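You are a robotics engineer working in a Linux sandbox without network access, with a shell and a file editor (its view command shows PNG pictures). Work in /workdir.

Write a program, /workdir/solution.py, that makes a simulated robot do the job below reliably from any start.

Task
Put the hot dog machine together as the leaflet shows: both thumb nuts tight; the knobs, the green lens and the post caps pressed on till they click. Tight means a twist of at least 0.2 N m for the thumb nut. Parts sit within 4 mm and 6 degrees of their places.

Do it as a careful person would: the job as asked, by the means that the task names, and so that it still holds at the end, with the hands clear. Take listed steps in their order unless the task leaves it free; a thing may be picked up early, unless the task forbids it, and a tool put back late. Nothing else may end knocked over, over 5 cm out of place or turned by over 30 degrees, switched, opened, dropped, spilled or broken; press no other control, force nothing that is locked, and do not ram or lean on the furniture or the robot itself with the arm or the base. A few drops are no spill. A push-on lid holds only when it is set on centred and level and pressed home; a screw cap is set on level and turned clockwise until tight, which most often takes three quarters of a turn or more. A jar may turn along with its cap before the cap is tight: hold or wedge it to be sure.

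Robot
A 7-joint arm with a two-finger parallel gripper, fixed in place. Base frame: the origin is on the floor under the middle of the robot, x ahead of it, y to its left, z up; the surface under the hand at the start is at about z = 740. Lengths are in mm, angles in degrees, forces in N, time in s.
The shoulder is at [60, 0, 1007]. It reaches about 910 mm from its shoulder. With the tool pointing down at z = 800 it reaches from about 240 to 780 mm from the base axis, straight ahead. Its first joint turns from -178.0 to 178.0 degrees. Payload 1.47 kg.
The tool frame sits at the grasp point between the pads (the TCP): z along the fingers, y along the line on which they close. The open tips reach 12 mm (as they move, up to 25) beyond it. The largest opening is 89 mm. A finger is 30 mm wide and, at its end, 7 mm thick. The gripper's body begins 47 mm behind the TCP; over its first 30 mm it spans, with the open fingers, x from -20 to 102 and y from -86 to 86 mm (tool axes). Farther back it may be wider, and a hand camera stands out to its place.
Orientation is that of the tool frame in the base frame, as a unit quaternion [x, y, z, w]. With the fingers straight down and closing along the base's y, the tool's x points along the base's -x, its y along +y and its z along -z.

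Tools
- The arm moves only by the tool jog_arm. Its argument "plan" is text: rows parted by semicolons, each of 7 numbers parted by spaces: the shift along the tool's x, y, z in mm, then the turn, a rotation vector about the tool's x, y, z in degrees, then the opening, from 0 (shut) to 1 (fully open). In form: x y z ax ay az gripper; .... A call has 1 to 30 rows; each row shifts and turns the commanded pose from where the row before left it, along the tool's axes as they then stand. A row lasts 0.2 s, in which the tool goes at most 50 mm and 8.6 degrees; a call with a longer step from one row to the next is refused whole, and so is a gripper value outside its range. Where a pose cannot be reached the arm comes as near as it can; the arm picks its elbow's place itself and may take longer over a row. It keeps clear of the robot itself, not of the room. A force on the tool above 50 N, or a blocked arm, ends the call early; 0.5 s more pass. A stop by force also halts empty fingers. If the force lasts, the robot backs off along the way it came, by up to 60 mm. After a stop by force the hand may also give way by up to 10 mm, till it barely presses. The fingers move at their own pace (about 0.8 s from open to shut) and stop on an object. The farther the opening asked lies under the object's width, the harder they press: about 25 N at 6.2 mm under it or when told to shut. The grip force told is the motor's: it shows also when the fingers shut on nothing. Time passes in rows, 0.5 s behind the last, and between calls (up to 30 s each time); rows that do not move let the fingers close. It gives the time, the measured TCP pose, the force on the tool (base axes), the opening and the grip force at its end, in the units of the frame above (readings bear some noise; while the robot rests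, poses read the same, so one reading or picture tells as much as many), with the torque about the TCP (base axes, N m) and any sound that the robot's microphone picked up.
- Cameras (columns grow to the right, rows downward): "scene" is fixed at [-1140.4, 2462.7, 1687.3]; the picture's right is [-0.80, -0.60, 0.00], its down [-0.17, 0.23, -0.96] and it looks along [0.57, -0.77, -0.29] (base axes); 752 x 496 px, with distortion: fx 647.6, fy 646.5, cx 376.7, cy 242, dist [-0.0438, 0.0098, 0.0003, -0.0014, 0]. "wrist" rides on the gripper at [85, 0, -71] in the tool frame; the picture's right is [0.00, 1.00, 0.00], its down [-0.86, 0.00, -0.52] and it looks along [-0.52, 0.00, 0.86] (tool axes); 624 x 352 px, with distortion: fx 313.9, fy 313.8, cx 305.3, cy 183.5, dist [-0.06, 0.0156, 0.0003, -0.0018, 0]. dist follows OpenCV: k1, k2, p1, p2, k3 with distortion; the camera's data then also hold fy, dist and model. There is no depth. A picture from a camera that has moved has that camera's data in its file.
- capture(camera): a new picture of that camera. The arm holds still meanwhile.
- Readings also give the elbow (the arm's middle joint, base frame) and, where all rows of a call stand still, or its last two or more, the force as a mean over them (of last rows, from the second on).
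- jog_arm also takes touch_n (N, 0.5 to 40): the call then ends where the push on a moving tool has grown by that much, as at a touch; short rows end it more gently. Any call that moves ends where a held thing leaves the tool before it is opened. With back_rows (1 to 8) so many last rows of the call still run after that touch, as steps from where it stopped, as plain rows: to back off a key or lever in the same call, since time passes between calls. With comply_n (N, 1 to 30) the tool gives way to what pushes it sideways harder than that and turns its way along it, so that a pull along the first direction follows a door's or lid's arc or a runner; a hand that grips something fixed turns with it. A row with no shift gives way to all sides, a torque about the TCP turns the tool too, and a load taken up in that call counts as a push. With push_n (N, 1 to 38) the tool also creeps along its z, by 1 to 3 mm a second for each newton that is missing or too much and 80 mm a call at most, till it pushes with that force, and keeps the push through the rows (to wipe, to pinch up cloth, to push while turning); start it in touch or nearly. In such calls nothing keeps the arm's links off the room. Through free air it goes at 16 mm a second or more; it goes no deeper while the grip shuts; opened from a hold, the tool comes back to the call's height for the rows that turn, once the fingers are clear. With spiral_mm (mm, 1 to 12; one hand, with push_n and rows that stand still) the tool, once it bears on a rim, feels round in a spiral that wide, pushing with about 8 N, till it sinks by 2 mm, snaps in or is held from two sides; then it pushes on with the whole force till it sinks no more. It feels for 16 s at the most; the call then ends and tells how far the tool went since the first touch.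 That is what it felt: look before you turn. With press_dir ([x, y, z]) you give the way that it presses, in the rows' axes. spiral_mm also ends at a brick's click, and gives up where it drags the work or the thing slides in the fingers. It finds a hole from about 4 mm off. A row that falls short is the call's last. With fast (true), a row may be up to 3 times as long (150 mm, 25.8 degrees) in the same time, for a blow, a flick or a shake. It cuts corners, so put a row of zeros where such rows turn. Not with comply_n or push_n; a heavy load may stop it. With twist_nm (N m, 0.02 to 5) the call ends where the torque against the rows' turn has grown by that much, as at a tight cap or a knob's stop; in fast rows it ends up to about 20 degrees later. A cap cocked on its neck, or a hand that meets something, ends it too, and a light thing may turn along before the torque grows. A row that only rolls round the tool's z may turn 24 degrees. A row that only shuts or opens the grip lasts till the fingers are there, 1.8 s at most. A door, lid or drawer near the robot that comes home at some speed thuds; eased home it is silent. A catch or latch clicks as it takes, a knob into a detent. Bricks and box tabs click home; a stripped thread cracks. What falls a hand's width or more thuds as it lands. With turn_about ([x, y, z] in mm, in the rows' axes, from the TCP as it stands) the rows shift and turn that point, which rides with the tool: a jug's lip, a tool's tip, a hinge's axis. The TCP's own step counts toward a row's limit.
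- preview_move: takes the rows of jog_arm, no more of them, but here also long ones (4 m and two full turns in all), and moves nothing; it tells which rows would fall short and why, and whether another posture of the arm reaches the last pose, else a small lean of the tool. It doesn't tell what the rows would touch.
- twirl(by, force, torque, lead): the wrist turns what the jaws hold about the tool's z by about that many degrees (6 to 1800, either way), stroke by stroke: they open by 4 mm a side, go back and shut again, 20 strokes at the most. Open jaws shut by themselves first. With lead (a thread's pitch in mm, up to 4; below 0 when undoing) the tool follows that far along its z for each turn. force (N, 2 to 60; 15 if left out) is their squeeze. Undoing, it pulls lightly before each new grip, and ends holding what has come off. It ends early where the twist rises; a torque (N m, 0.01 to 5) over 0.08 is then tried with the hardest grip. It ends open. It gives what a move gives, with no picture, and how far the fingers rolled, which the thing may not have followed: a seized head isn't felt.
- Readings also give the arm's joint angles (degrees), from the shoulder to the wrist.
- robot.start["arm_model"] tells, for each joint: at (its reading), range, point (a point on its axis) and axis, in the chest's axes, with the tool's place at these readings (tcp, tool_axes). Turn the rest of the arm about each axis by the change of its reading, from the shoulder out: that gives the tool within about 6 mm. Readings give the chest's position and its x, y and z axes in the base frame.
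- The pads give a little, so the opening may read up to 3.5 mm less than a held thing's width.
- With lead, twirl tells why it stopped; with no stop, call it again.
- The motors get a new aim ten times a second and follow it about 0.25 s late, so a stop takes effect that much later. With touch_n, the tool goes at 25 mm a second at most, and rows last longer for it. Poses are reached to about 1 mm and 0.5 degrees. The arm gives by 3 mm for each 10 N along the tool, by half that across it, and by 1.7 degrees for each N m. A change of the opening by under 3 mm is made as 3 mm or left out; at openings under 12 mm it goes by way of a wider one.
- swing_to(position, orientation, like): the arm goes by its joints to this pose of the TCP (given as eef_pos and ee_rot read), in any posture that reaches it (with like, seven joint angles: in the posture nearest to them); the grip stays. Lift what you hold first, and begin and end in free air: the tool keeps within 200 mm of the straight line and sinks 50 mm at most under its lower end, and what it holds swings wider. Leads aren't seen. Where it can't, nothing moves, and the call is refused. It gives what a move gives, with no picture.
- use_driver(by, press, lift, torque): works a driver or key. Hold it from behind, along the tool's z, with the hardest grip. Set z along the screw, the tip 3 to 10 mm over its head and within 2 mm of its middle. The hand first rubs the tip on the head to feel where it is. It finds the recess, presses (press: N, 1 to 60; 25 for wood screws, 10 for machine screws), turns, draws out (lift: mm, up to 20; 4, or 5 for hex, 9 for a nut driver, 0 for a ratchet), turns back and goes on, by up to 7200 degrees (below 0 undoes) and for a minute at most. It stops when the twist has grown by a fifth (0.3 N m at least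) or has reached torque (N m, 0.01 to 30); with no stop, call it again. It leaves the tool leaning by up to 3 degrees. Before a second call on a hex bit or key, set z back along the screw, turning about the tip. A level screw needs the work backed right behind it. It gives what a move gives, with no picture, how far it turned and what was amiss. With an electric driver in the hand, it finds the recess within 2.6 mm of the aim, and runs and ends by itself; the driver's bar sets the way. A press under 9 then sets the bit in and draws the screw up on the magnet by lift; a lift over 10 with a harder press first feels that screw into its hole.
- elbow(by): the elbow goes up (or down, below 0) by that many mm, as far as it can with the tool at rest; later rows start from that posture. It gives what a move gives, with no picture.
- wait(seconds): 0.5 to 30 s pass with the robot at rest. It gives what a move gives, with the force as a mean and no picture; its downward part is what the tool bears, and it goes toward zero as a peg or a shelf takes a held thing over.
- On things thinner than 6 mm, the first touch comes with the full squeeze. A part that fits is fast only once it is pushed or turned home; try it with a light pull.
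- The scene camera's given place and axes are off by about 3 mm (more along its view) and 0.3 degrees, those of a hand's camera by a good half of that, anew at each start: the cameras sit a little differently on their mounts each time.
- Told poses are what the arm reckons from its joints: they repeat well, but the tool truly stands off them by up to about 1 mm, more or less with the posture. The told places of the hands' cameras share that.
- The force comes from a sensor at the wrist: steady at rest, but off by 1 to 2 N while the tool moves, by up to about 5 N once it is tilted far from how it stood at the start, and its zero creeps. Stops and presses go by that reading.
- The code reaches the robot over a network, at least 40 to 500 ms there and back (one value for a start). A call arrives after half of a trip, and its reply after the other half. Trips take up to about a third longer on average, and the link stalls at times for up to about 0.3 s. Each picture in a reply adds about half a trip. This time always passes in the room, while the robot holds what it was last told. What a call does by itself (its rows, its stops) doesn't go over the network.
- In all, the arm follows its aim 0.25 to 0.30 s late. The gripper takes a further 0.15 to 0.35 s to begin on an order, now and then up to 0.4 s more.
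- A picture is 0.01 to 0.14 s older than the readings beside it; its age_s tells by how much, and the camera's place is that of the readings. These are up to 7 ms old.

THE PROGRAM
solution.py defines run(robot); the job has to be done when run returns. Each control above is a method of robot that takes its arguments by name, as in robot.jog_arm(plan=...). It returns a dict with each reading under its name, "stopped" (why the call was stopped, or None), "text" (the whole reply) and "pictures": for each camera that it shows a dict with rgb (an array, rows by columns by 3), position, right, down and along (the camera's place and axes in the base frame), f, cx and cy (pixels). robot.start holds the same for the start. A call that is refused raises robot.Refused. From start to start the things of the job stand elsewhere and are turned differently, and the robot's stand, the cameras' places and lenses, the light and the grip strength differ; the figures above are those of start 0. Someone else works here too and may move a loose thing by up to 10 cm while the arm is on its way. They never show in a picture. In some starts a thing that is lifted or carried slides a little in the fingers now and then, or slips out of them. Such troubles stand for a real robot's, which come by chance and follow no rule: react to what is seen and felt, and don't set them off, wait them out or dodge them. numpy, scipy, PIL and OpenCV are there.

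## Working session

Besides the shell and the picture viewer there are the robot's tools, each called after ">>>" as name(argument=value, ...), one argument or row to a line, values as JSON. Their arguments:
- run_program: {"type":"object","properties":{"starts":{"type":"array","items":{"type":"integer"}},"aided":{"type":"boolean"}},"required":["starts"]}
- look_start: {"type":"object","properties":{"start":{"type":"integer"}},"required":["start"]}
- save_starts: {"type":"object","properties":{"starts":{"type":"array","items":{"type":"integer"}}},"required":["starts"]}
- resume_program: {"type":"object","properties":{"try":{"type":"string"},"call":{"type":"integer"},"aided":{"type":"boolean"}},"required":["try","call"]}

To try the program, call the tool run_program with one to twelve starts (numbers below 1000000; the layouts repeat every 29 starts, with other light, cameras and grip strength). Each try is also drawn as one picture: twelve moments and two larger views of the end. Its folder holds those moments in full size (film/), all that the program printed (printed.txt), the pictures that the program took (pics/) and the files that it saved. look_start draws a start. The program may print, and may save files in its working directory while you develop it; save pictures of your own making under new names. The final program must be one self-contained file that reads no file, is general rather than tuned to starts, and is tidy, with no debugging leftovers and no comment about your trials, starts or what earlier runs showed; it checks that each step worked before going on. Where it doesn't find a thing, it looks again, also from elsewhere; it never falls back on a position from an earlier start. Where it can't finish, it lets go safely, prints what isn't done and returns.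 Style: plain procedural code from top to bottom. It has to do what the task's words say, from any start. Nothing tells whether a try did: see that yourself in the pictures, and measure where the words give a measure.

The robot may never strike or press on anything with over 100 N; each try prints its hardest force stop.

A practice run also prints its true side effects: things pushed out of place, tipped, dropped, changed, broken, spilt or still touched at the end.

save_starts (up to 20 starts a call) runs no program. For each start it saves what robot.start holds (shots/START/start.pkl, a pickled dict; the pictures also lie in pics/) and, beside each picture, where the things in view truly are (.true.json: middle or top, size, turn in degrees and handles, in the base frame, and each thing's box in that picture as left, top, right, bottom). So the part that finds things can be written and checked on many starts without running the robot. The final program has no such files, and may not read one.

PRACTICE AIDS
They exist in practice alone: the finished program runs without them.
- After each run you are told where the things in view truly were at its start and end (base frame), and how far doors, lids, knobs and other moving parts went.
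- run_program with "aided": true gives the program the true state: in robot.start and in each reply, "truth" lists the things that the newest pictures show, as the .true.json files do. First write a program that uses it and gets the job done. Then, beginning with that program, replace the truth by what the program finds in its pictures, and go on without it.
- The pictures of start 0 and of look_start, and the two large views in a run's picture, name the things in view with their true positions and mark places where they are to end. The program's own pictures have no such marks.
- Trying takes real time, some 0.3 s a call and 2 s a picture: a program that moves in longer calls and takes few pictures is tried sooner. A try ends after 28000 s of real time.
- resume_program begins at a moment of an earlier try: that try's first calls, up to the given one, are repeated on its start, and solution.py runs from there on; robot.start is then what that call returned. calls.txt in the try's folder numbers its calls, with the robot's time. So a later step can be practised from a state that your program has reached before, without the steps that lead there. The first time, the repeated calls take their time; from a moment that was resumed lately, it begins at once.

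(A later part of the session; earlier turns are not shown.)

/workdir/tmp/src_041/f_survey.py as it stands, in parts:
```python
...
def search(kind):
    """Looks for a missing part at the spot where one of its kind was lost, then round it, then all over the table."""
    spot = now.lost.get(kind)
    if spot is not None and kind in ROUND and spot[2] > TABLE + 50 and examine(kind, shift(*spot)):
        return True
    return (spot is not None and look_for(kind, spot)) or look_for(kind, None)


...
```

>>> run_program(
  starts=[204,205,209,212,213,214,217,218,219,220,221,224],
)

```text
start 204: the program ran to its end; ended at 1625 s after 591 calls; force stops 0; side effects: none; picture: runs/042_start204/film.png
truly, at the start (base frame, mm): hot dog machine middle [408.0, -46.0, 800.0], turned 94.0 degrees; grease tray middle [399.0, -339.0, 753.0], turned 1.0 degrees; steel roller middle [397.0, 368.0, 764.0], turned 1.0 degrees; steel roller middle [397.0, 326.0, 764.0], turned 1.0 degrees; steel roller middle [398.0, 282.0, 764.0], turned 1.0 degrees; steel roller middle [398.0, 236.0, 764.0], turned 1.0 degrees; steel roller middle [399.0, 192.0, 764.0], turned 1.0 degrees; bearing strip middle [350.0, 424.0, 754.0], turned -89.0 degrees; bearing cover middle [416.0, -474.0, 751.0], turned -88.0 degrees; guard post middle [591.0, 142.0, 823.0], turned 91.0 degrees; bearing strip middle [434.0, 519.0, 754.0], turned 132.0 degrees; bearing cover middle [376.0, -535.0, 751.0], turned -90.0 degrees; guard post middle [595.0, -232.0, 823.0], turned -89.0 degrees; guard pane middle [595.0, -45.0, 804.0], turned -89.0 degrees; thumb nut middle [556.0, -447.0, 747.0], turned 153.0 degrees; heat knob middle [695.0, -106.0, 750.0], turned 62.0 degrees
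truly, at the end (base frame, mm): hot dog machine middle [409.0, -46.0, 800.0], turned 94.0 degrees; grease tray middle [376.0, -50.0, 803.0], turned -84.0 degrees; steel roller middle [305.0, -54.0, 835.0], turned -86.0 degrees; steel roller middle [341.0, -50.0, 835.0], turned -86.0 degrees; steel roller middle [377.0, -48.0, 835.0], turned -86.0 degrees; steel roller middle [413.0, -45.0, 835.0], turned -86.0 degrees; steel roller middle [449.0, -42.0, 835.0], turned -86.0 degrees; bearing cover middle [388.0, -192.0, 836.0], turned -86.0 degrees; guard post middle [477.0, 108.0, 870.0], turned 94.0 degrees; bearing strip middle [387.0, -184.0, 829.0], turned 94.0 degrees; bearing cover middle [366.0, 95.0, 836.0], turned 94.0 degrees; guard post middle [500.0, -187.0, 870.0], turned -86.0 degrees; guard pane middle [488.0, -39.0, 877.0], turned -86.0 degrees; thumb nut middle [388.0, -199.0, 855.0], turned 150.0 degrees; heat knob middle [509.0, 22.0, 807.0], turned 82.0 degrees; post cap middle [500.0, -187.0, 945.0], turned -130.0 degrees
Trouble: the nut is not where it was
Trouble: the arm was stopped on its way
The hot dog machine is put together.
done 20 calls 591 pics 77 cpu 126

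start 205: the program ran to its end; ended at 1694 s after 609 calls; force stops 0; side effects: none; picture: runs/042_start205/film.png
truly, at the start (base frame, mm): hot dog machine middle [400.0, -52.0, 800.0], turned -94.0 degrees; grease tray middle [388.0, -334.0, 753.0], turned 177.0 degrees; steel roller middle [416.0, 349.0, 764.0], turned 0.0 degrees; steel roller middle [416.0, 307.0, 764.0], turned 0.0 degrees; steel roller middle [416.0, 263.0, 764.0], turned 0.0 degrees; steel roller middle [416.0, 217.0, 764.0], turned 0.0 degrees; steel roller middle [416.0, 173.0, 764.0], turned 0.0 degrees; bearing strip middle [325.0, 419.0, 754.0], turned -86.0 degrees; bearing cover middle [361.0, -482.0, 751.0], turned -105.0 degrees; guard post middle [609.0, 111.0, 823.0], turned 98.0 degrees; bearing strip middle [520.0, 489.0, 754.0], turned 157.0 degrees; bearing cover middle [345.0, -631.0, 751.0], turned 44.0 degrees; guard post middle [664.0, -259.0, 823.0], turned -82.0 degrees; guard pane middle [639.0, -73.0, 804.0], turned -82.0 degrees; thumb nut middle [566.0, -557.0, 747.0], turned 34.0 degrees; heat knob middle [590.0, -395.0, 750.0], turned 20.0 degrees
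truly, at the end (base frame, mm): hot dog machine middle [400.0, -52.0, 800.0], turned -94.0 degrees; grease tray middle [433.0, -55.0, 803.0], turned 86.0 degrees; steel roller middle [432.0, -54.0, 835.0], turned -95.0 degrees; steel roller middle [396.0, -51.0, 835.0], turned -95.0 degrees; steel roller middle [361.0, -49.0, 835.0], turned -95.0 degrees; steel roller middle [468.0, -57.0, 835.0], turned -95.0 degrees; steel roller middle [505.0, -60.0, 835.0], turned 85.0 degrees; bearing cover middle [422.0, -198.0, 836.0], turned -94.0 degrees; guard post middle [331.0, 102.0, 870.0], turned 86.0 degrees; bearing strip middle [443.0, 80.0, 829.0], turned 86.0 degrees; bearing cover middle [444.0, 90.0, 836.0], turned 86.0 degrees; guard post middle [308.0, -193.0, 870.0], turned -94.0 degrees; guard pane middle [320.0, -44.0, 877.0], turned -94.0 degrees; thumb nut middle [421.0, -205.0, 855.0], turned -127.0 degrees; heat knob middle [300.0, 16.0, 807.0], turned 58.0 degrees; post cap middle [331.0, 102.0, 945.0], turned 177.0 degrees
Trouble: the roller is not where it was
Trouble: the knob is not where it was
The hot dog machine is put together.
done 20 calls 607 pics 74 cpu 157

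start 209: the program ran to its end; ended at 1539 s after 555 calls; force stops 0; side effects: none; picture: runs/042_start209/film.png
truly, at the start (base frame, mm): hot dog machine middle [404.0, 11.0, 800.0], turned -86.0 degrees; grease tray middle [413.0, -272.0, 753.0], turned 5.0 degrees; steel roller middle [435.0, 407.0, 764.0], turned 0.0 degrees; steel roller middle [435.0, 365.0, 764.0], turned 0.0 degrees; steel roller middle [435.0, 321.0, 764.0], turned 0.0 degrees; steel roller middle [435.0, 275.0, 764.0], turned 0.0 degrees; steel roller middle [435.0, 231.0, 764.0], turned 0.0 degrees; bearing strip middle [294.0, 573.0, 754.0], turned 0.0 degrees; bearing cover middle [434.0, -411.0, 751.0], turned -97.0 degrees; guard post middle [619.0, 217.0, 823.0], turned 91.0 degrees; bearing strip middle [541.0, 518.0, 754.0], turned 98.0 degrees; bearing cover middle [395.0, -496.0, 751.0], turned -94.0 degrees; guard post middle [624.0, -157.0, 823.0], turned -89.0 degrees; guard pane middle [624.0, 30.0, 804.0], turned -89.0 degrees; thumb nut middle [637.0, -516.0, 747.0], turned 53.0 degrees; heat knob middle [580.0, -390.0, 750.0], turned -160.0 degrees
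truly, at the end (base frame, mm): hot dog machine middle [404.0, 11.0, 800.0], turned -86.0 degrees; grease tray middle [438.0, 14.0, 803.0], turned 94.0 degrees; steel roller middle [471.0, 16.0, 835.0], turned -86.0 degrees; steel roller middle [435.0, 14.0, 835.0], turned -86.0 degrees; steel roller middle [399.0, 11.0, 835.0], turned -86.0 degrees; steel roller middle [364.0, 8.0, 835.0], turned -86.0 degrees; steel roller middle [508.0, 19.0, 835.0], turned -86.0 degrees; bearing strip middle [426.0, 148.0, 829.0], turned -86.0 degrees; bearing cover middle [426.0, 157.0, 836.0], turned 94.0 degrees; guard post middle [313.0, 152.0, 870.0], turned 94.0 degrees; bearing strip middle [446.0, -122.0, 829.0], turned -86.0 degrees; bearing cover middle [448.0, -130.0, 836.0], turned -86.0 degrees; guard post middle [335.0, -143.0, 870.0], turned -86.0 degrees; guard pane middle [324.0, 5.0, 877.0], turned 94.0 degrees; thumb nut middle [448.0, -138.0, 855.0], turned -113.0 degrees; heat knob middle [294.0, 63.0, 807.0], turned -113.0 degrees
Trouble: the tray is not where it was
The hot dog machine is put together.
done 20 calls 553 pics 67 cpu 115

start 212: the program ran to its end; ended at 2033 s after 749 calls; force stops 0; side effects: none; picture: runs/042_start212/film.png
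truly, at the start (base frame, mm): hot dog machine middle [395.0, -57.0, 800.0], turned -86.0 degrees; grease tray middle [432.0, -336.0, 753.0], turned 0.0 degrees; steel roller middle [435.0, 357.0, 764.0], turned 0.0 degrees; steel roller middle [387.0, 565.0, 752.0], turned -164.0 degrees; steel roller middle [435.0, 271.0, 764.0], turned 0.0 degrees; steel roller middle [435.0, 225.0, 764.0], turned 0.0 degrees; steel roller middle [435.0, 181.0, 764.0], turned 0.0 degrees; bearing strip middle [386.0, 444.0, 754.0], turned -80.0 degrees; bearing cover middle [380.0, -463.0, 751.0], turned -90.0 degrees; guard post middle [600.0, 115.0, 823.0], turned 100.0 degrees; bearing strip middle [649.0, 374.0, 754.0], turned 173.0 degrees; bearing cover middle [314.0, -598.0, 751.0], turned -176.0 degrees; guard post middle [664.0, -253.0, 823.0], turned -80.0 degrees; guard pane middle [634.0, -69.0, 804.0], turned -80.0 degrees; thumb nut middle [450.0, -638.0, 747.0], turned -1.0 degrees; heat knob middle [593.0, -486.0, 750.0], turned 52.0 degrees
truly, at the end (base frame, mm): hot dog machine middle [395.0, -57.0, 800.0], turned -86.0 degrees; grease tray middle [429.0, -54.0, 803.0], turned -86.0 degrees; steel roller middle [391.0, -58.0, 835.0], turned -86.0 degrees; steel roller middle [356.0, -61.0, 835.0], turned 94.0 degrees; steel roller middle [427.0, -55.0, 835.0], turned -86.0 degrees; steel roller middle [499.0, -51.0, 835.0], turned -86.0 degrees; steel roller middle [463.0, -53.0, 835.0], turned -86.0 degrees; bearing strip middle [419.0, 80.0, 829.0], turned -86.0 degrees; bearing cover middle [419.0, 88.0, 836.0], turned 94.0 degrees; guard post middle [305.0, 85.0, 870.0], turned 94.0 degrees; bearing cover middle [437.0, -199.0, 836.0], turned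 -86.0 degrees; guard post middle [325.0, -210.0, 870.0], turned -86.0 degrees; guard pane middle [315.0, -62.0, 877.0], turned -86.0 degrees; heat knob middle [286.0, -4.0, 807.0], turned -49.0 degrees; heat knob middle [294.0, -124.0, 807.0], turned -149.0 degrees; post cap middle [325.0, -210.0, 945.0], turned 43.0 degrees
Trouble: the roller is not where it was
Trouble: the cap did not go in
Trouble: the arm was stopped on its way
The hot dog machine is put together.
done 20 calls 747 pics 103 cpu 146

start 213: the program ran to its end; ended at 1570 s after 604 calls; force stops 0; side effects: none; picture: runs/042_start213/film.png
truly, at the start (base frame, mm): hot dog machine middle [360.0, -98.0, 800.0], turned -95.0 degrees; grease tray middle [363.0, -385.0, 753.0], turned -3.0 degrees; steel roller middle [343.0, 309.0, 764.0], turned -7.0 degrees; steel roller middle [338.0, 268.0, 764.0], turned -7.0 degrees; steel roller middle [333.0, 224.0, 764.0], turned -7.0 degrees; steel roller middle [327.0, 179.0, 764.0], turned -7.0 degrees; steel roller middle [321.0, 135.0, 764.0], turned -7.0 degrees; bearing strip middle [322.0, 383.0, 754.0], turned -90.0 degrees; bearing cover middle [332.0, -519.0, 751.0], turned -88.0 degrees; guard post middle [566.0, 53.0, 823.0], turned 86.0 degrees; bearing strip middle [290.0, 502.0, 754.0], turned -51.0 degrees; bearing cover middle [339.0, -591.0, 751.0], turned 90.0 degrees; guard post middle [543.0, -320.0, 823.0], turned -94.0 degrees; guard pane middle [557.0, -134.0, 804.0], turned -94.0 degrees; thumb nut middle [594.0, -530.0, 747.0], turned 151.0 degrees; heat knob middle [661.0, -213.0, 750.0], turned -170.0 degrees
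truly, at the end (base frame, mm): hot dog machine middle [360.0, -98.0, 800.0], turned -95.0 degrees; grease tray middle [393.0, -100.0, 803.0], turned -95.0 degrees; steel roller middle [463.0, -106.0, 835.0], turned -95.0 degrees; steel roller middle [427.0, -103.0, 835.0], turned -95.0 degrees; steel roller middle [391.0, -100.0, 835.0], turned -95.0 degrees; steel roller middle [355.0, -97.0, 835.0], turned -95.0 degrees; steel roller middle [319.0, -96.0, 835.0], turned -95.0 degrees; bearing cover middle [381.0, -244.0, 836.0], turned -95.0 degrees; guard post middle [291.0, 56.0, 870.0], turned 85.0 degrees; bearing strip middle [402.0, 34.0, 829.0], turned -94.0 degrees; bearing cover middle [403.0, 42.0, 836.0], turned 85.0 degrees; guard post middle [268.0, -240.0, 870.0], turned -95.0 degrees; guard pane middle [280.0, -91.0, 877.0], turned -95.0 degrees; thumb nut middle [404.0, 50.0, 855.0], turned 22.0 degrees; heat knob middle [259.0, -30.0, 807.0], turned -160.0 degrees; post cap middle [291.0, 56.0, 945.0], turned 85.0 degrees
Trouble: the cover is not where it was
The hot dog machine is put together.
done 20 calls 600 pics 74 cpu 123

start 214: the program ran to its end; ended at 1789 s after 668 calls; force stops 0; side effects: none; picture: runs/042_start214/film.png
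truly, at the start (base frame, mm): hot dog machine middle [343.0, 49.0, 800.0], turned -85.0 degrees; grease tray middle [364.0, -228.0, 753.0], turned -3.0 degrees; steel roller middle [405.0, 477.0, 764.0], turned 3.0 degrees; steel roller middle [407.0, 435.0, 764.0], turned 3.0 degrees; steel roller middle [409.0, 391.0, 764.0], turned 3.0 degrees; steel roller middle [412.0, 345.0, 764.0], turned 3.0 degrees; steel roller middle [414.0, 301.0, 764.0], turned 3.0 degrees; bearing strip middle [378.0, 631.0, 754.0], turned -179.0 degrees; bearing cover middle [346.0, -553.0, 751.0], turned -61.0 degrees; guard post middle [535.0, 223.0, 823.0], turned 92.0 degrees; bearing strip middle [279.0, 646.0, 754.0], turned -134.0 degrees; bearing cover middle [334.0, -392.0, 751.0], turned -68.0 degrees; guard post middle [550.0, -150.0, 823.0], turned -88.0 degrees; guard pane middle [545.0, 36.0, 804.0], turned -88.0 degrees; thumb nut middle [684.0, -70.0, 747.0], turned 77.0 degrees; heat knob middle [658.0, -11.0, 750.0], turned -149.0 degrees
truly, at the end (base frame, mm): hot dog machine middle [343.0, 49.0, 800.0], turned -85.0 degrees; grease tray middle [376.0, 50.0, 803.0], turned 95.0 degrees; steel roller middle [447.0, 58.0, 835.0], turned 95.0 degrees; steel roller middle [411.0, 55.0, 835.0], turned 95.0 degrees; steel roller middle [375.0, 51.0, 835.0], turned 95.0 degrees; steel roller middle [339.0, 49.0, 835.0], turned 95.0 degrees; steel roller middle [303.0, 46.0, 835.0], turned 95.0 degrees; bearing strip middle [386.0, -83.0, 829.0], turned -85.0 degrees; bearing cover middle [387.0, -91.0, 836.0], turned -85.0 degrees; guard post middle [251.0, 191.0, 870.0], turned 95.0 degrees; bearing strip middle [364.0, 187.0, 829.0], turned 95.0 degrees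; bearing cover middle [364.0, 195.0, 836.0], turned 95.0 degrees; guard post middle [275.0, -105.0, 870.0], turned -85.0 degrees; guard pane middle [263.0, 44.0, 877.0], turned -86.0 degrees; thumb nut middle [388.0, -99.0, 855.0], turned 29.0 degrees; heat knob middle [233.0, 101.0, 807.0], turned -114.0 degrees
Trouble: the nut is not where it was
Trouble: the arm was stopped on its way
The hot dog machine is put together.
done 20 calls 666 pics 83 cpu 127

start 217: the program ran to its end; ended at 1471 s after 541 calls; force stops 0; side effects: none; picture: runs/042_start217/film.png
truly, at the start (base frame, mm): hot dog machine middle [345.0, 104.0, 800.0], turned -95.0 degrees; grease tray middle [349.0, -189.0, 753.0], turned -3.0 degrees; steel roller middle [445.0, 521.0, 764.0], turned -177.0 degrees; steel roller middle [380.0, 479.0, 764.0], turned 0.0 degrees; steel roller middle [380.0, 435.0, 764.0], turned 0.0 degrees; steel roller middle [381.0, 389.0, 764.0], turned 0.0 degrees; steel roller middle [381.0, 345.0, 764.0], turned 0.0 degrees; bearing strip middle [335.0, 575.0, 754.0], turned -90.0 degrees; bearing cover middle [337.0, -326.0, 751.0], turned -84.0 degrees; guard post middle [536.0, 286.0, 823.0], turned 90.0 degrees; bearing strip middle [359.0, 652.0, 754.0], turned 84.0 degrees; bearing cover middle [365.0, -482.0, 751.0], turned -162.0 degrees; guard post middle [537.0, -88.0, 823.0], turned -90.0 degrees; guard pane middle [539.0, 99.0, 804.0], turned -90.0 degrees; thumb nut middle [666.0, -273.0, 747.0], turned 120.0 degrees; heat knob middle [579.0, -217.0, 750.0], turned 44.0 degrees
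truly, at the end (base frame, mm): hot dog machine middle [345.0, 104.0, 800.0], turned -96.0 degrees; grease tray middle [378.0, 102.0, 803.0], turned 85.0 degrees; steel roller middle [448.0, 94.0, 835.0], turned -96.0 degrees; steel roller middle [412.0, 98.0, 835.0], turned 84.0 degrees; steel roller middle [376.0, 101.0, 835.0], turned 84.0 degrees; steel roller middle [340.0, 104.0, 835.0], turned 84.0 degrees; steel roller middle [305.0, 109.0, 835.0], turned 84.0 degrees; bearing strip middle [390.0, 236.0, 829.0], turned -95.0 degrees; bearing cover middle [365.0, -42.0, 836.0], turned -95.0 degrees; guard post middle [279.0, 259.0, 870.0], turned 84.0 degrees; bearing strip middle [364.0, -34.0, 829.0], turned -95.0 degrees; bearing cover middle [392.0, 244.0, 836.0], turned 84.0 degrees; guard post middle [251.0, -36.0, 870.0], turned -95.0 degrees; guard pane middle [265.0, 111.0, 877.0], turned -96.0 degrees; thumb nut middle [392.0, 251.0, 855.0], turned 168.0 degrees; heat knob middle [234.0, 55.0, 807.0], turned 100.0 degrees
The hot dog machine is put together.
done 20 calls 540 pics 59 cpu 122

start 218: the program ran to its end; ended at 1528 s after 539 calls; force stops 0; side effects: none; picture: runs/042_start218/film.png
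truly, at the start (base frame, mm): hot dog machine middle [347.0, -45.0, 800.0], turned -86.0 degrees; grease tray middle [351.0, -328.0, 753.0], turned -1.0 degrees; steel roller middle [356.0, 352.0, 764.0], turned 0.0 degrees; steel roller middle [356.0, 310.0, 764.0], turned 0.0 degrees; steel roller middle [356.0, 266.0, 764.0], turned 0.0 degrees; steel roller middle [356.0, 220.0, 764.0], turned 0.0 degrees; steel roller middle [356.0, 176.0, 764.0], turned 0.0 degrees; bearing strip middle [350.0, 413.0, 754.0], turned -91.0 degrees; bearing cover middle [284.0, -465.0, 751.0], turned 81.0 degrees; guard post middle [551.0, 133.0, 823.0], turned 92.0 degrees; bearing strip middle [270.0, 544.0, 754.0], turned 16.0 degrees; bearing cover middle [294.0, -612.0, 751.0], turned -31.0 degrees; guard post middle [561.0, -241.0, 823.0], turned -88.0 degrees; guard pane middle [559.0, -54.0, 804.0], turned -88.0 degrees; thumb nut middle [538.0, -389.0, 747.0], turned -13.0 degrees; heat knob middle [707.0, -311.0, 750.0], turned 7.0 degrees
truly, at the end (base frame, mm): hot dog machine middle [347.0, -45.0, 800.0], turned -86.0 degrees; grease tray middle [380.0, -43.0, 803.0], turned -85.0 degrees; steel roller middle [414.0, -40.0, 835.0], turned -85.0 degrees; steel roller middle [379.0, -42.0, 835.0], turned -85.0 degrees; steel roller middle [342.0, -45.0, 835.0], turned -85.0 degrees; steel roller middle [306.0, -47.0, 835.0], turned -85.0 degrees; steel roller middle [450.0, -37.0, 835.0], turned -85.0 degrees; bearing strip middle [389.0, -177.0, 829.0], turned -86.0 degrees; bearing cover middle [391.0, -186.0, 836.0], turned -85.0 degrees; guard post middle [255.0, 97.0, 870.0], turned 94.0 degrees; bearing strip middle [368.0, 93.0, 829.0], turned -85.0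 degrees; bearing cover middle [369.0, 101.0, 836.0], turned 94.0 degrees; guard post middle [278.0, -198.0, 870.0], turned -86.0 degrees; guard pane middle [267.0, -50.0, 877.0], turned -86.0 degrees; thumb nut middle [367.0, 108.0, 855.0], turned 29.0 degrees; heat knob middle [246.0, -113.0, 807.0], turned 132.0 degrees
The hot dog machine is put together.
done 20 calls 539 pics 59 cpu 114

start 219: the program ran to its end; ended at 2078 s after 770 calls; force stops 0; side effects: none; picture: runs/042_start219/film.png
truly, at the start (base frame, mm): hot dog machine middle [330.0, 314.0, 800.0], turned -46.0 degrees; grease tray middle [520.0, 124.0, 753.0], turned 45.0 degrees; steel roller middle [54.0, 594.0, 764.0], turned 46.0 degrees; steel roller middle [-66.0, 740.0, 752.0], turned 48.0 degrees; steel roller middle [117.0, 535.0, 764.0], turned 46.0 degrees; steel roller middle [150.0, 503.0, 764.0], turned 46.0 degrees; steel roller middle [182.0, 473.0, 764.0], turned 46.0 degrees; bearing strip middle [-74.0, 604.0, 754.0], turned 140.0 degrees; bearing cover middle [667.0, 48.0, 751.0], turned -29.0 degrees; guard post middle [317.0, 601.0, 823.0], turned 134.0 degrees; bearing strip middle [-60.0, 675.0, 754.0], turned -45.0 degrees; bearing cover middle [744.0, -91.0, 751.0], turned -48.0 degrees; guard post middle [579.0, 334.0, 823.0], turned -46.0 degrees; guard pane middle [450.0, 469.0, 804.0], turned -46.0 degrees; thumb nut middle [672.0, 430.0, 747.0], turned 28.0 degrees; heat knob middle [424.0, 588.0, 750.0], turned 64.0 degrees
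truly, at the end (base frame, mm): hot dog machine middle [330.0, 314.0, 800.0], turned -46.0 degrees; grease tray middle [350.0, 336.0, 803.0], turned 135.0 degrees; steel roller middle [301.0, 286.0, 835.0], turned 134.0 degrees; steel roller middle [405.0, 386.0, 835.0], turned 134.0 degrees; steel roller middle [327.0, 311.0, 835.0], turned 134.0 degrees; steel roller middle [353.0, 336.0, 835.0], turned 134.0 degrees; steel roller middle [380.0, 361.0, 835.0], turned 134.0 degrees; bearing strip middle [259.0, 433.0, 829.0], turned 134.0 degrees; bearing cover middle [454.0, 233.0, 836.0], turned -46.0 degrees; guard post middle [169.0, 364.0, 870.0], turned 134.0 degrees; bearing strip middle [447.0, 239.0, 829.0], turned -46.0 degrees; bearing cover middle [255.0, 440.0, 836.0], turned 134.0 degrees; guard post middle [375.0, 152.0, 870.0], turned -46.0 degrees; guard pane middle [272.0, 258.0, 877.0], turned -46.0 degrees; thumb nut middle [249.0, 445.0, 855.0], turned 51.0 degrees; heat knob middle [296.0, 197.0, 807.0], turned 59.0 degrees
Trouble: the strip is not where it was
Trouble: the cover is not where it was
Trouble: the knob is not where it was
Trouble: the arm was stopped on its way
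find holder 0 of 1
The hot dog machine is put together.
done 20 calls 764 pics 127 cpu 271

start 220: the program ran to its end; ended at 1501 s after 530 calls; force stops 0; side effects: none; picture: runs/042_start220/film.png
truly, at the start (base frame, mm): hot dog machine middle [416.0, 114.0, 800.0], turned -88.0 degrees; grease tray middle [434.0, -159.0, 753.0], turned -3.0 degrees; steel roller middle [432.0, 510.0, 764.0], turned 1.0 degrees; steel roller middle [433.0, 468.0, 764.0], turned 1.0 degrees; steel roller middle [434.0, 424.0, 764.0], turned 1.0 degrees; steel roller middle [434.0, 378.0, 764.0], turned 1.0 degrees; steel roller middle [435.0, 334.0, 764.0], turned 1.0 degrees; bearing strip middle [393.0, 584.0, 754.0], turned -91.0 degrees; bearing cover middle [353.0, -341.0, 751.0], turned -87.0 degrees; guard post middle [605.0, 278.0, 823.0], turned 90.0 degrees; bearing strip middle [335.0, 703.0, 754.0], turned -139.0 degrees; bearing cover middle [468.0, -454.0, 751.0], turned 75.0 degrees; guard post middle [602.0, -96.0, 823.0], turned -90.0 degrees; guard pane middle [606.0, 91.0, 804.0], turned -90.0 degrees; thumb nut middle [616.0, -247.0, 747.0], turned -81.0 degrees; heat knob middle [701.0, -115.0, 750.0], turned 38.0 degrees
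truly, at the end (base frame, mm): hot dog machine middle [416.0, 114.0, 800.0], turned -88.0 degrees; grease tray middle [449.0, 115.0, 803.0], turned 92.0 degrees; steel roller middle [519.0, 118.0, 835.0], turned 92.0 degrees; steel roller middle [483.0, 116.0, 835.0], turned 92.0 degrees; steel roller middle [411.0, 113.0, 835.0], turned 92.0 degrees; steel roller middle [375.0, 112.0, 835.0], turned 92.0 degrees; steel roller middle [448.0, 114.0, 835.0], turned 92.0 degrees; bearing strip middle [444.0, 250.0, 829.0], turned -88.0 degrees; bearing cover middle [454.0, -30.0, 836.0], turned -87.0 degrees; guard post middle [331.0, 259.0, 870.0], turned 92.0 degrees; bearing cover middle [445.0, 258.0, 836.0], turned 92.0 degrees; guard post middle [340.0, -37.0, 870.0], turned -88.0 degrees; guard pane middle [335.0, 110.0, 877.0], turned -88.0 degrees; thumb nut middle [444.0, 265.0, 855.0], turned -41.0 degrees; heat knob middle [309.0, 170.0, 807.0], turned 85.0 degrees; post cap middle [331.0, 259.0, 945.0], turned -1.0 degrees
The hot dog machine is put together.
done 20 calls 529 pics 59 cpu 110

start 221: the program ran to its end; ended at 1460 s after 543 calls; force stops 0; side effects: none; picture: runs/042_start221/film.png
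truly, at the start (base frame, mm): hot dog machine middle [336.0, -35.0, 800.0], turned -87.0 degrees; grease tray middle [353.0, -320.0, 753.0], turned -4.0 degrees; steel roller middle [385.0, 357.0, 764.0], turned 0.0 degrees; steel roller middle [385.0, 315.0, 764.0], turned 0.0 degrees; steel roller middle [385.0, 271.0, 764.0], turned 0.0 degrees; steel roller middle [385.0, 225.0, 764.0], turned 0.0 degrees; steel roller middle [385.0, 181.0, 764.0], turned 0.0 degrees; bearing strip middle [301.0, 420.0, 754.0], turned 88.0 degrees; bearing cover middle [336.0, -455.0, 751.0], turned -87.0 degrees; guard post middle [530.0, 114.0, 823.0], turned 92.0 degrees; bearing strip middle [426.0, 528.0, 754.0], turned 145.0 degrees; bearing cover middle [304.0, -558.0, 751.0], turned -75.0 degrees; guard post middle [540.0, -260.0, 823.0], turned -88.0 degrees; guard pane middle [538.0, -73.0, 804.0], turned -88.0 degrees; thumb nut middle [564.0, -499.0, 747.0], turned -108.0 degrees; heat knob middle [555.0, -618.0, 750.0], turned -151.0 degrees
truly, at the end (base frame, mm): hot dog machine middle [336.0, -35.0, 800.0], turned -87.0 degrees; grease tray middle [369.0, -34.0, 803.0], turned -87.0 degrees; steel roller middle [404.0, -32.0, 835.0], turned -87.0 degrees; steel roller middle [369.0, -33.0, 835.0], turned -87.0 degrees; steel roller middle [296.0, -36.0, 835.0], turned -87.0 degrees; steel roller middle [332.0, -35.0, 835.0], turned -87.0 degrees; steel roller middle [440.0, -30.0, 835.0], turned -87.0 degrees; bearing strip middle [375.0, -169.0, 829.0], turned 93.0 degrees; bearing cover middle [363.0, 110.0, 836.0], turned 93.0 degrees; guard post middle [249.0, 109.0, 870.0], turned 93.0 degrees; bearing strip middle [362.0, 102.0, 829.0], turned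 93.0 degrees; bearing cover middle [377.0, -177.0, 836.0], turned -87.0 degrees; guard post middle [263.0, -187.0, 870.0], turned -87.0 degrees; guard pane middle [256.0, -38.0, 877.0], turned -87.0 degrees; thumb nut middle [362.0, 117.0, 855.0], turned -67.0 degrees; heat knob middle [234.0, -100.0, 807.0], turned 17.0 degrees
The hot dog machine is put together.
done 20 calls 543 pics 59 cpu 119

start 224: the program ran to its end; ended at 1998 s after 616 calls; force stops 0; side effects: none; picture: runs/042_start224/film.png
truly, at the start (base frame, mm): hot dog machine middle [410.0, -47.0, 800.0], turned -92.0 degrees; grease tray middle [405.0, -330.0, 753.0], turned 0.0 degrees; steel roller middle [395.0, 351.0, 764.0], turned 5.0 degrees; steel roller middle [399.0, 309.0, 764.0], turned 5.0 degrees; steel roller middle [402.0, 265.0, 764.0], turned 5.0 degrees; steel roller middle [406.0, 219.0, 764.0], turned 5.0 degrees; steel roller middle [410.0, 175.0, 764.0], turned 5.0 degrees; bearing strip middle [396.0, 423.0, 754.0], turned -89.0 degrees; bearing cover middle [407.0, -655.0, 751.0], turned 76.0 degrees; guard post middle [606.0, 160.0, 823.0], turned 89.0 degrees; bearing strip middle [422.0, 545.0, 754.0], turned -86.0 degrees; bearing cover middle [362.0, -467.0, 751.0], turned 89.0 degrees; guard post middle [600.0, -214.0, 823.0], turned -91.0 degrees; guard pane middle [606.0, -27.0, 804.0], turned -91.0 degrees; thumb nut middle [527.0, -503.0, 747.0], turned 5.0 degrees; heat knob middle [616.0, -489.0, 750.0], turned 13.0 degrees
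truly, at the end (base frame, mm): hot dog machine middle [410.0, -47.0, 800.0], turned -92.0 degrees; grease tray middle [443.0, -49.0, 803.0], turned -92.0 degrees; steel roller middle [514.0, -49.0, 835.0], turned -92.0 degrees; steel roller middle [477.0, -48.0, 835.0], turned -92.0 degrees; steel roller middle [405.0, -47.0, 835.0], turned -92.0 degrees; steel roller middle [369.0, -45.0, 835.0], turned -92.0 degrees; steel roller middle [441.0, -48.0, 835.0], turned -92.0 degrees; bearing strip middle [446.0, 88.0, 829.0], turned -92.0 degrees; bearing cover middle [439.0, -192.0, 836.0], turned -92.0 degrees; guard post middle [334.0, 104.0, 870.0], turned 88.0 degrees; bearing strip middle [437.0, -183.0, 829.0], turned -92.0 degrees; bearing cover middle [447.0, 96.0, 836.0], turned 88.0 degrees; guard post middle [325.0, -192.0, 870.0], turned -92.0 degrees; guard pane middle [329.0, -43.0, 877.0], turned -92.0 degrees; thumb nut middle [447.0, 103.0, 855.0], turned -30.0 degrees; heat knob middle [302.0, -103.0, 807.0], turned -109.0 degrees
Trouble: the nut is not where it was
Trouble: the nut did not get tight
The hot dog machine is put together.
done 20 calls 613 pics 70 cpu 126
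```

```bash
cd /workdir; awk '/== nut/{p=1} /== lens/{p=0} p' runs/042_start224/notes.txt | cut -c1-250 | sed 's/; the commanded pose.*{/ {/' | head -70
```

```text
241  572 == nut at [ 527. -502.  740.] cost 10.1 open 41 roll 2 -2 lean 0 0 fit_part
245  581   fit refit nut v33 [-0.7 -0.6  0.   0.   0.  -0. ] q0.93
249  587   fit refit nut v34 [ 0.4 -0.6  0.   0.   0.  -0. ] q0.05
249  587 !! MISHAP the nut is not where it was tool [ 527. -502.  765.] open 41.2
269  633   straighten go_to [ 402. -449.  829.] [-101.   29.   48.  122.  -56.   24.   45.] -> [-55.  -2.   2.  93.   0.  89.  -0.]
271  639  examine nut [ 430. -493.  747.] v38 True [ 430. -494.  747.] yaw -1 tilt 0 True q0.88
271  639 == nut at [ 430. -494.  740.] cost 12.6 open 41 roll 53 -17 lean 0 0 fit_part
276  654   fit refit nut v41 [-0.   0.3  0.   0.   0.   0. ] q0.92
280  660   fit refit nut v42 [-0.1 -0.1  0.   0.   0.  -0. ] q0.97
282  663   held 25.5 F [-0.2, -0.4, -0.6]
285  678    feel_down True [-0.3  0.4  5.2 -0.1  0.1  0.1]
291  685    . twirl {'by': 720}   {'fingers rolled': 720.0, 'strokes': 6} F [-0.2, -0.2, -0.2] M [0.03, -0.02, 0.0] open 38.4
295  740    . twirl {'by': 720}   {'fingers rolled': 720.0, 'strokes': 6} F [0.1, -0.1, 0.3] M [0.02, 0.03, 0.0] open 38.4
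299  797    . twirl {'by': 720}   {'fingers rolled': 720.0, 'strokes': 6} F [0.0, -0.3, 0.1] M [0.05, 0.01, -0.01] open 38.4
303  853    . twirl {'by': 240}   {'fingers rolled': 240.0, 'strokes': 4} F [0.5, -0.1, -0.3] M [0.02, 0.1, 0.01] open 38.9
307  888    . twirl {'by': 240}   {'fingers rolled': 240.0, 'strokes': 8} F [0.1, -0.3, 0.1] M [0.06, 0.04, 0.01] open 38.9
311  951    . twirl {'by': 240}   {'fingers rolled': 240.0, 'strokes': 3} F [0.2, -0.6, 0.1] M [0.1, 0.06, 0.01] open 38.9
315  977    . twirl {'by': 240}   {'fingers rolled': 240.0, 'strokes': 5} F [0.0, -0.6, 0.2] M [0.09, 0.02, 0.02] open 39.5
319 1014    . twirl {'by': 240}   {'fingers rolled': 240.0, 'strokes': 6} F [-0.1, -0.1, 0.1] M [0.02, 0.0, 0.01] open 38.9
323 1059    . twirl {'by': 240}   {'fingers rolled': 240.0, 'strokes': 5} F [0.6, -0.3, -0.4] M [0.06, 0.11, 0.0] open 38.9
327 1094    . twirl {'by': 240}   {'fingers rolled': 240.0, 'strokes': 3} F [0.5, -0.5, 0.1] M [0.08, 0.09, 0.01] open 38.4
331 1120    . twirl {'by': 240}   {'fingers rolled': 240.0, 'strokes': 3} F [0.3, -0.1, 0.1] M [0.03, 0.06, 0.01] open 38.4
335 1145    . twirl {'by': 240}   {'fingers rolled': 240.0, 'strokes': 6} F [0.5, -0.3, -0.3] M [0.05, 0.1, 0.0] open 38.4
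339 1190    . twirl {'by': 240}   {'fingers rolled': 240.0, 'strokes': 3} F [0.6, -0.3, -0.1] M [0.05, 0.11, 0.0] open 38.4
343 1213    . twirl {'by': 240}   {'fingers rolled': 240.0, 'strokes': 5} F [0.1, -0.6, 0.2] M [0.1, 0.04, 0.01] open 38.4
345 1247 !! MISHAP the nut did not get tight tool [447. 104. 876.] open 34.4
355 1270   straighten go_to [395. 100. 937.] [ 66. -51. -44. 158. -55.  53.  56.] -> [22. -2. -5. 93. -0. 90.  0.]
357 1274  examine nut [447. 103. 855.] v43 True [447. 103. 855.] yaw 3 tilt 1 False q0.85
362 1293    . twirl {'by': 720} the twist at the wrist rose to the torque asked for  {'fingers rolled': 1.0, 'strokes': 2} F [0.3, -0.4, 0.0] M [0.06, 0.05, 0.01] open 38.4
368 1316    feel_down True excess -0.9
369 1317 == nut at [ 417. -549.  740.] cost 10.1 open 41 roll -3 -4 lean 0 0 fit_part
374 1330   fit refit nut v46 [-0.9 -0.5  0.   0.   0.  -0. ] q0.93
378 1336   fit refit nut v47 [-0.2  0.2  0.   0.   0.  -0. ] q0.94
380 1339   held 26.0 F [0.3, -0.5, -0.9]
382 1348    feel_down True [-0.2 -0.4  5.4 -0.1  0.1  0.1]
388 1355    . twirl {'by': 720}   {'fingers rolled': 720.0, 'strokes': 6} F [0.1, -0.3, -0.2] M [0.05, 0.02, 0.0] open 38.9
392 1412    . twirl {'by': 720}   {'fingers rolled': 720.0, 'strokes': 6} F [0.4, -0.6, -0.1] M [0.1, 0.07, 0.0] open 38.9
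396 1468    . twirl {'by': 720}   {'fingers rolled': 720.0, 'strokes': 6} F [0.1, -0.4, -0.1] M [0.08, 0.03, 0.0] open 38.9
400 1525    . twirl {'by': 240} the twist at the wrist rose to the torque asked for  {'fingers rolled': 27.0, 'strokes': 2} F [0.1, -0.5, 0.0] M [0.09, 0.03, 0.01] open 39.5
406 1550    feel_down True excess -1.2
```

```bash
cd /workdir && awk '/== cap/{p=1} p' runs/042_start212/notes.txt | cut -c1-220 | sed 's/; the commanded pose.*{/ {/' | head -70
```

```text
521 1494 == cap at [ 394. -520.  740.] cost 13.4 open 41 roll -3 15 lean 0 0 fit_part
525 1506   fit refit cap v61 [ 0.   0.2  0.   0.   0.  -0. ] q0.98
529 1510   fit refit cap v62 [-0.1  0.1  0.   0.   0.   0. ] q0.92
531 1514   held 24.8 F [-0.4, -0.5, -0.1]
534 1530    feel_down True [ 0.8 -0.1  1.9 -0.1 -0.1 -0.2]
539 1538    feel_down True excess 1.4
540 1538    . jog_arm {'push_n': 30}   {'heard': 'snap'} F [-2.8, -1.7, 30.2] M [-0.06, 0.16, -0.03] open 0.0
540 1540    push_down None excess 0.3
546 1550   fit view_post post v63 [-0.   0.1  0.   0.3 -0.1 -0. ] q0.91
546 1550 == cap at [ 651. -324.  740.] cost 13.7 open 41 roll -1 -3 lean 0 0 fit_part
549 1557   fit refit cap v64 [ 0.4 -0.2  0.   0.   0.   0. ] q1.00
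553 1562   fit refit cap v65 [-0.  -0.3  0.   0.   0.  -0. ] q0.88
555 1565   held 24.8 F [-0.3, -0.6, 0.2]
557 1573    feel_down True [ 2.  -0.2 11.7  0.  -0.4  0.3]
558 1573    . jog_arm {'push_n': 10, 'spiral_mm': 3}   {'the tool went since the first touch': [-0.3, 2.3, -0.6]} F [-0.5, -0.7, 8.2] M [0.02, -0.19, -0.02] open 24.8
558 1590    push_down None [ 1.3  1.3 10.8  0.1 -0.8 -0.6]
563 1597    feel_down True [ 0.4 -0.4 11.7  0.1 -0.1  0.1]
564 1597    . jog_arm {'push_n': 10, 'spiral_mm': 4}   {'the tool went since the first touch': [-0.3, 0.8, -0.6]} F [-0.1, -0.6, 8.4] M [0.09, -0.17, -0.02] open 24.8
564 1614    push_down None [ 1.3  0.1 10.6  0.  -0.4 -1. ]
569 1621    feel_down True [ 0.4 -1.3 18.1 -0.   0.  -0. ]
570 1621    . jog_arm {'push_n': 10, 'spiral_mm': 6}   {'the tool went since the first touch': [5.5, 1.5, -0.4]} F [-0.4, -0.3, 7.5] M [0.05, -0.15, -0.01] open 24.8
570 1638    push_down None [ 5.4  3.9 10.7  0.  -0.4  0.1]
571 1639 !! MISHAP the cap did not go in tool [ 330. -210.  983.] open 24.8
577 1652    feel_down True [ 320.7  130.5 -186.     0.1    0.1   11.6]
589 1673   straighten go_to [ 605. -300. 1052.] [  5.  14. -38.  96.  13.  51. -10.] -> [-16.  -2. -12.  93.  -0.  90.   0.]
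603 1706   straighten go_to [ 602. -305.  830.] [ 15.  40. -49. 108.  60.  34. -48.] -> [-27.  -2.  -2.  92.  -0.  90.   0.]
606 1712  examine cap [ 651. -325.  748.] v69 True [ 651. -324.  748.] yaw -2 tilt 0 True q0.82
609 1723   fit view_post post v72 [-0.   0.   0.  -0.1  0.2 -0. ] q0.88
609 1723 == cap at [ 651. -324.  740.] cost 15.0 open 41 roll -18 -33 lean 0 0 fit_part
611 1729   fit refit cap v73 [-0.2 -0.   0.   0.   0.   0. ] q0.95
615 1735   fit refit cap v74 [-0.1  0.1  0.   0.   0.  -0. ] q0.89
617 1738   held 24.5 F [-0.2, -0.7, -0.2]
618 1738    . jog_arm {} stopped in row 16: the held thing left the tool {} F [-0.5, -0.5, 0.0] M [0.08, -0.09, -0.02] open 0.0
618 1742 !! MISHAP the arm was stopped on its way tool [ 441. -339.  835.] open 0.0
628 1761  examine cap [ 440. -339.  817.] v75 False q0.00
646 1809   straighten go_to [ 400. -259.  910.] [ 18. -28. -58. 149. -45.  30.  29.] -> [-27.  -2. -10.  93.  -0.  89.   0.]
649 1815  examine cap [ 443. -289.  748.] v81 True [ 442. -288.  748.] yaw -2 tilt 180 False q0.86
649 1815 == cap at [ 442. -288.  756.] cost 41.8 open 41 roll 75 34 lean 52 38 do_step
652 1827   straighten go_to [ 458. -280.  873.] [  3.  13. -39. 121.  10.  50. 107.] -> [-32.  -2.  -3.  93.  -0.  90.   0.]
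656 1836   fit refit cap v84 [-0.8  0.4  0.   0.   0.  -0. ] q0.75
660 1841   fit refit cap v85 [ 0.4  0.2  0.   0.  -0.   0. ] q0.74
662 1844   held 24.8 F [-0.8, -1.4, -0.3]
664 1851    feel_down True [ 4.8  0.  -0.3 -0.1 -0.1  0. ]
678 1879   straighten go_to [ 351. -384. 1052.] [-11.   1. -42. 103.   0.  77.  69.] -> [-30.  -2. -22.  93.  -1.  90.   1.]
687 1898  examine cap [ 382. -336.  752.] v89 True [ 382. -336.  752.] yaw 179 tilt 90 False q0.71
687 1898 == cap at [ 390. -336.  752.] cost 47.0 open 41 roll -116 58 lean 38 52 do_step
690 1909   straighten go_to [ 399. -329.  848.] [ -3.  14. -43. 126.  13.  45. 102.] -> [-30.  -2. -13.  93.  -0.  90.   1.]
694 1919   fit refit cap v92 [ 0.  -0.5 -0.5 -0.1  0.   0. ] q0.89
698 1924   fit refit cap v93 [ 0.  -0.4 -1.5  0.3  0.  -0. ] q0.83
700 1927   held 24.8 F [-0.7, -1.2, -0.6]
703 1938    feel_down True [-0.4  0.5  4.2 -0.3  0.1  0. ]
707 1942    . jog_arm {}  REACH [ -37.   30.   -8.   48. -174.  -94.  171.]  row 10 (row 10: joint 5, 6 at its end (1 is at the shoulder); short b {} F [-0.2, -0.6, -0.2] M [0.07, -0.04, -0.01] open 32.6
708 1952   straighten go_to [ 463. -336.  803.] [-47.  41. -20. 124. -74. -58.  25.] -> [-48.  -2.   8.  92.   0.  90.  -0.]
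726 1991  examine cap [ 479. -334.  748.] v97 True [ 478. -334.  748.] yaw 1 tilt 0 True q0.78
729 2002   fit view_post post v100 [-0.   0.1  0.   0.1  0.1 -0. ] q0.85
729 2002 == cap at [ 478. -334.  740.] cost 19.8 open 41 roll 54 42 lean 0 0 fit_part
731 2006   fit refit cap v101 [ 0.3  0.1  0.   0.   0.  -0. ] q0.95
735 2011   fit refit cap v102 [-0.2 -0.4  0.   0.   0.  -0. ] q0.89
737 2013   held 24.8 F [-0.6, -1.0, -0.4]
739 2021    feel_down True [ 0.8 -0.1  2.   0.   0.1 -0. ]
744 2029    feel_down True excess 1.4
745 2029    . jog_arm {'push_n': 30}   {'heard': 'snap'} F [-3.0, 0.5, 30.4] M [0.07, 0.13, -0.01] open 0.0
745 2031    push_down None excess 0.0
```

```bash
cd /workdir && python3 - <<'E'
import glob,re
for f in sorted(glob.glob('runs/0[2-4]*/notes.txt')):
    out=[];cur=[]
    for l in open(f):
        if '. twirl' in l:
            r=re.search(r"rolled': ([\d.-]+), 'strokes': (\d+)",l)
            if not r: continue
            cur.append('%d/%s'%(float(r[1]),r[2]))
            if 'torque asked' in l: out.append(' '.join(c for c in cur if c!='720/6'));cur=[]
            elif 'twirl {' in l and re.search(r"\} \w",l.split("{'fingers")[0]): cur[-1]+='*'+l.split('} ')[1][:40]
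    if out or cur: print(f[5:-10],' | '.join(out),'LEFT '+' '.join(cur) if cur else '')
E
```

```text
021_start0 10/2 | 16/2 | 197/4 | 240/3 240/3 20/2 
021_start1 240/6 240/3 15/2 | 240/5 17/2 LEFT 240/5 720/5 720/6 720/5
021_start24 20/2 LEFT 720/6 720/5
021_start3  LEFT 720/5
022_start1 10/2 | 720/5 240/7 63/3 
022_start16 240/7 240/6 1/2 | 240/7 1/2 
022_start24 20/2 | 720/5 720/4 240/5 1/2 
022_start5 720/5 720/5 720/5 2/2 | 720/5 720/5 720/5 240/5 1/2 
023_start0 240/4 17/2 | 720/5 720/5 720/5 20/2 
023_start19 21/2 | 31/2 
023_start3 240/4 11/2 | 45/2 
023_start5 720/5 720/5 720/5 203/5 | 720/5 720/5 720/5 203/5 
023_start8 20/2 | 10/2 
024_start2 240/4 240/7 240/4 10/2 
024_start6 692/7 
026_start100 10/2 | 31/2 
026_start101 27/2 | 720/5 720/5 720/5 27/2 
026_start102 720/5 21/2 | 10/2 
026_start104 21/2 | 240/4 211/6 
026_start91 11/2 | 212/5 
026_start97 720/5 720/5 720/5 21/2 | 11/2 
026_start98 720/5 720/5 11/2 | 720/5 720/5 720/5 240/5 11/2 
026_start99 720/5 720/5 720/5 240/5 240/3 240/4 240/4 28/2 | 20/2 
027_start104 240/7 240/3 1/2 | 27/2 
027_start105 720/5 240/4 240/3 240/3 240/6 20/2 | 10/2 
027_start107 720/5 720/5 10/2 | 31/2 
027_start108 10/2 | 30/2 
027_start109 720/5 20/2 | 720/5 720/5 720/5 10/2 
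027_start112 38/2 | 240/4 1/2 
027_start113 189/5 | 19/2 
027_start114 10/2 | 31/2 
027_start115 720/5 10/2 | 720/5 720/5 720/5 205/7 
027_start97 720/5 720/5 720/5 11/2 | 11/2 
039_start145 240/4 152/4 | 9/2 
039_start148 30/2 | 10/2 
039_start149 10/2 | 10/2 
039_start150 720/5 720/5 720/5 1/2 | 720/5 720/5 720/5 1/2 
039_start152 720/5 720/5 720/5 240/3 58/4 | 20/2 
039_start153 20/2 | 11/2 
039_start157 720/5 720/5 720/5 240/4 202/4 | 240/6 1/2 
039_start158 126/6 | 27/2 
039_start164 11/2 | 240/5 10/2 
039_start165 720/5 720/5 11/2 | 31/2 
041_start145 10/2 | 159/5 | 720/5 26/2 
041_start164 10/2 | 257/5 | 10/2 
042_start204 41/2 | 11/2 
042_start205 10/2 | 10/2 
042_start209 163/5 | 10/2 
042_start212 720/5 720/5 720/5 68/4 | 240/6 240/3 152/4 
042_start213 720/5 720/5 720/5 20/2 | 10/2 
042_start214 550/7 720/5 720/5 182/4 | 720/5 720/5 720/5 240/4 240/4 202/5 
042_start217 27/2 | 720/5 720/5 720/5 27/2 
042_start218 720/5 239/4 182/5 | 10/2 
042_start219 20/2 | 20/2 
042_start220 136/6 | 26/2 
042_start221 11/2 | 11/2 
042_start224 240/4 240/8 240/3 240/5 240/6 240/5 240/3 240/3 240/6 240/3 240/5 1/2 | 27/2 
```

```bash
cd /workdir && for s in 219 204 214; do echo "=== $s"; grep -B4 -A14 "was stopped" runs/042_start$s/notes.txt | grep -v -E "straighten|REFUSED" | cut -c1-190 | sed 's/; the commanded pose.*{/ {/'; done
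```

```text
=== 219
602 1752   fit refit post v103 [-0.1  0.2  0.   0.3 -0.   0. ] q0.83
606 1757   fit refit post v104 [ 0.4 -0.2  0.  -0.1  0.1  0. ] q0.75
608 1760   held 17.6 F [-0.8, 0.4, -1.1]
609 1760    . jog_arm {} stopped in row 20: the held thing left the tool {'heard': 'thud'} F [-0.4, 0.7, -0.2] M [-0.07, -0.04, 0.02] open 0.0
609 1764 !! MISHAP the arm was stopped on its way tool [ 439.  152. 1014.] open 0.0
619 1781  find holder 0/1 []
619 1781   fit fit_standing post v107 [ 0.1 -0.4  0.   0.1 -0.1 -0. ] q0.11
619 1781   fit fit_standing post v107 [ 0.5  1.1  0.  -0.1  0.   0. ] q0.41
619 1781   fit fit_standing post v107 [-0.7  0.8  0.   0.1  0.   0. ] q0.23
619 1781   fit fit_standing post v107 [-0.8  0.6  0.  -0.7  1.9  0. ] q0.18
619 1781   fit fit_standing post v107 [ 1.4 -3.7  0.  -0.3  0.2  0. ] q0.23
619 1781   fit fit_standing post v107 [-5.2 -0.9  0.  -0.6  0.9  0. ] q0.15
619 1781   fit fit_standing post v107 [-0.9  1.7  0.  -0.2  0.4  0. ] q0.18
619 1781   fit fit_standing post v107 [1.9 4.7 0.  1.4 0.  0. ] q0.22
619 1781   fit fit_standing post v107 [-1.8 -3.8  0.  -1.7  0.7  0. ] q0.25
619 1781   fit fit_standing post v107 [ 1.1  1.1  0.   0.1 -0.7  0. ] q0.23
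619 1781   fit fit_standing post v107 [ 2.7 -2.   0.  -0.7 -0.8  0. ] q0.25
=== 204
314  899   fit refit nut v42 [-0.   0.4  0.   0.   0.  -0. ] q0.88
319  905   fit refit nut v43 [ 0.1 -0.2  0.   0.   0.  -0. ] q0.84
321  909   held 25.2 F [1.2, 0.3, 0.1]
322  909    . jog_arm {} stopped in row 29: the held thing left the tool {'heard': 'thud'} F [1.6, 0.0, 0.5] M [-0.01, 0.22, -0.08] open 0.0
322  915 !! MISHAP the arm was stopped on its way tool [ 458. -266.  882.] open 0.0
333  933  examine nut [ 458. -266.  858.] v44 False q0.00
355  990  examine nut [ 466. -295.  747.] v50 True [ 466. -295.  747.] yaw 7 tilt 0 True q0.91
355  990 == nut at [ 466. -295.  740.] cost 14.4 open 41 roll 43 61 lean 0 0 fit_part
359 1003   fit refit nut v53 [-0.   0.3  0.   0.   0.  -0. ] q0.92
363 1008   fit refit nut v54 [-0.6 -0.2  0.   0.   0.  -0. ] q0.92
365 1011   held 25.2 F [0.7, 0.0, -0.1]
368 1023    feel_down True [-0.1  0.8  5.3  0.2 -0.1  0. ]
374 1031    . twirl {'by': 720}   {'fingers rolled': 720.0, 'strokes': 6} F [1.2, 0.0, 0.1] M [-0.05, 0.18, 0.02] open 38.5
378 1088    . twirl {'by': 720}   {'fingers rolled': 720.0, 'strokes': 6} F [0.9, 0.3, 0.2] M [-0.08, 0.15, 0.02] open 38.5
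382 1145    . twirl {'by': 720}   {'fingers rolled': 720.0, 'strokes': 6} F [1.0, -0.2, 0.3] M [-0.01, 0.17, 0.01] open 38.5
386 1202    . twirl {'by': 240} the twist at the wrist rose to the torque asked for  {'fingers rolled': 11.0, 'strokes': 2} F [0.7, 0.0, 0.0] M [-0.05, 0.11, 0.01] open 38.5
392 1225    feel_down True excess -1.3
393 1226 == lens at [677. -12. 740.] cost 20.6 open 32 roll 1 -6 lean 0 0 fit_part
=== 214
332  912   fit refit nut v43 [-0.5  0.3  0.   0.   0.   0. ] q0.93
336  917   fit refit nut v44 [-0.5  0.1  0.   0.   0.   0. ] q0.92
338  920   held 25.3 F [0.5, -0.6, -1.5]
339  920    . jog_arm {} stopped in row 9: the held thing left the tool {} F [0.7, -0.7, -0.6] M [0.1, 0.12, 0.01] open 0.0
339  922 !! MISHAP the arm was stopped on its way tool [ 627. -227.  800.] open 0.0
362  972  examine nut [ 642. -160.  747.] v48 True [ 642. -160.  747.] yaw 2 tilt 180 False q0.90
362  972 == nut at [ 642. -160.  754.] cost 50.1 open 41 roll 39 82 lean 30 60 do_step
365  984   fit refit nut v51 [ 0.  -0.4  0.   0.   0.  -0. ] q0.89
370  990   fit refit nut v52 [-1.5  0.9  0.   0.   0.  -0. ] q0.89
372  993   held 25.3 F [1.6, -0.6, -1.3]
375 1004    feel_down True [-5.9 -0.1  1.1 -0.2 -0.1 -0.2]
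378 1007    . jog_arm {}  REACH [-176.   67.   54.  170.  -73.    2.  -49.]  row 1 (row 1: joint 1 at its end (1 is at the shoulder); short by 39. {} F [-0.1, -2.4, 0.7] M [0.19, 0.1, 0.32] 
379 1007    . jog_arm {}  REACH [-175.   65.   55.  171.  -70.    1.  -52.]  row 1 (row 1: joint 1 at its end (1 is at the shoulder); short by 40. {} F [-0.3, -2.6, 0.7] M [0.2, 0.07, 0.34] 
403 1068  examine nut [ 298. -228.  747.] v56 True [ 298. -228.  747.] yaw -2 tilt 0 True q0.80
```

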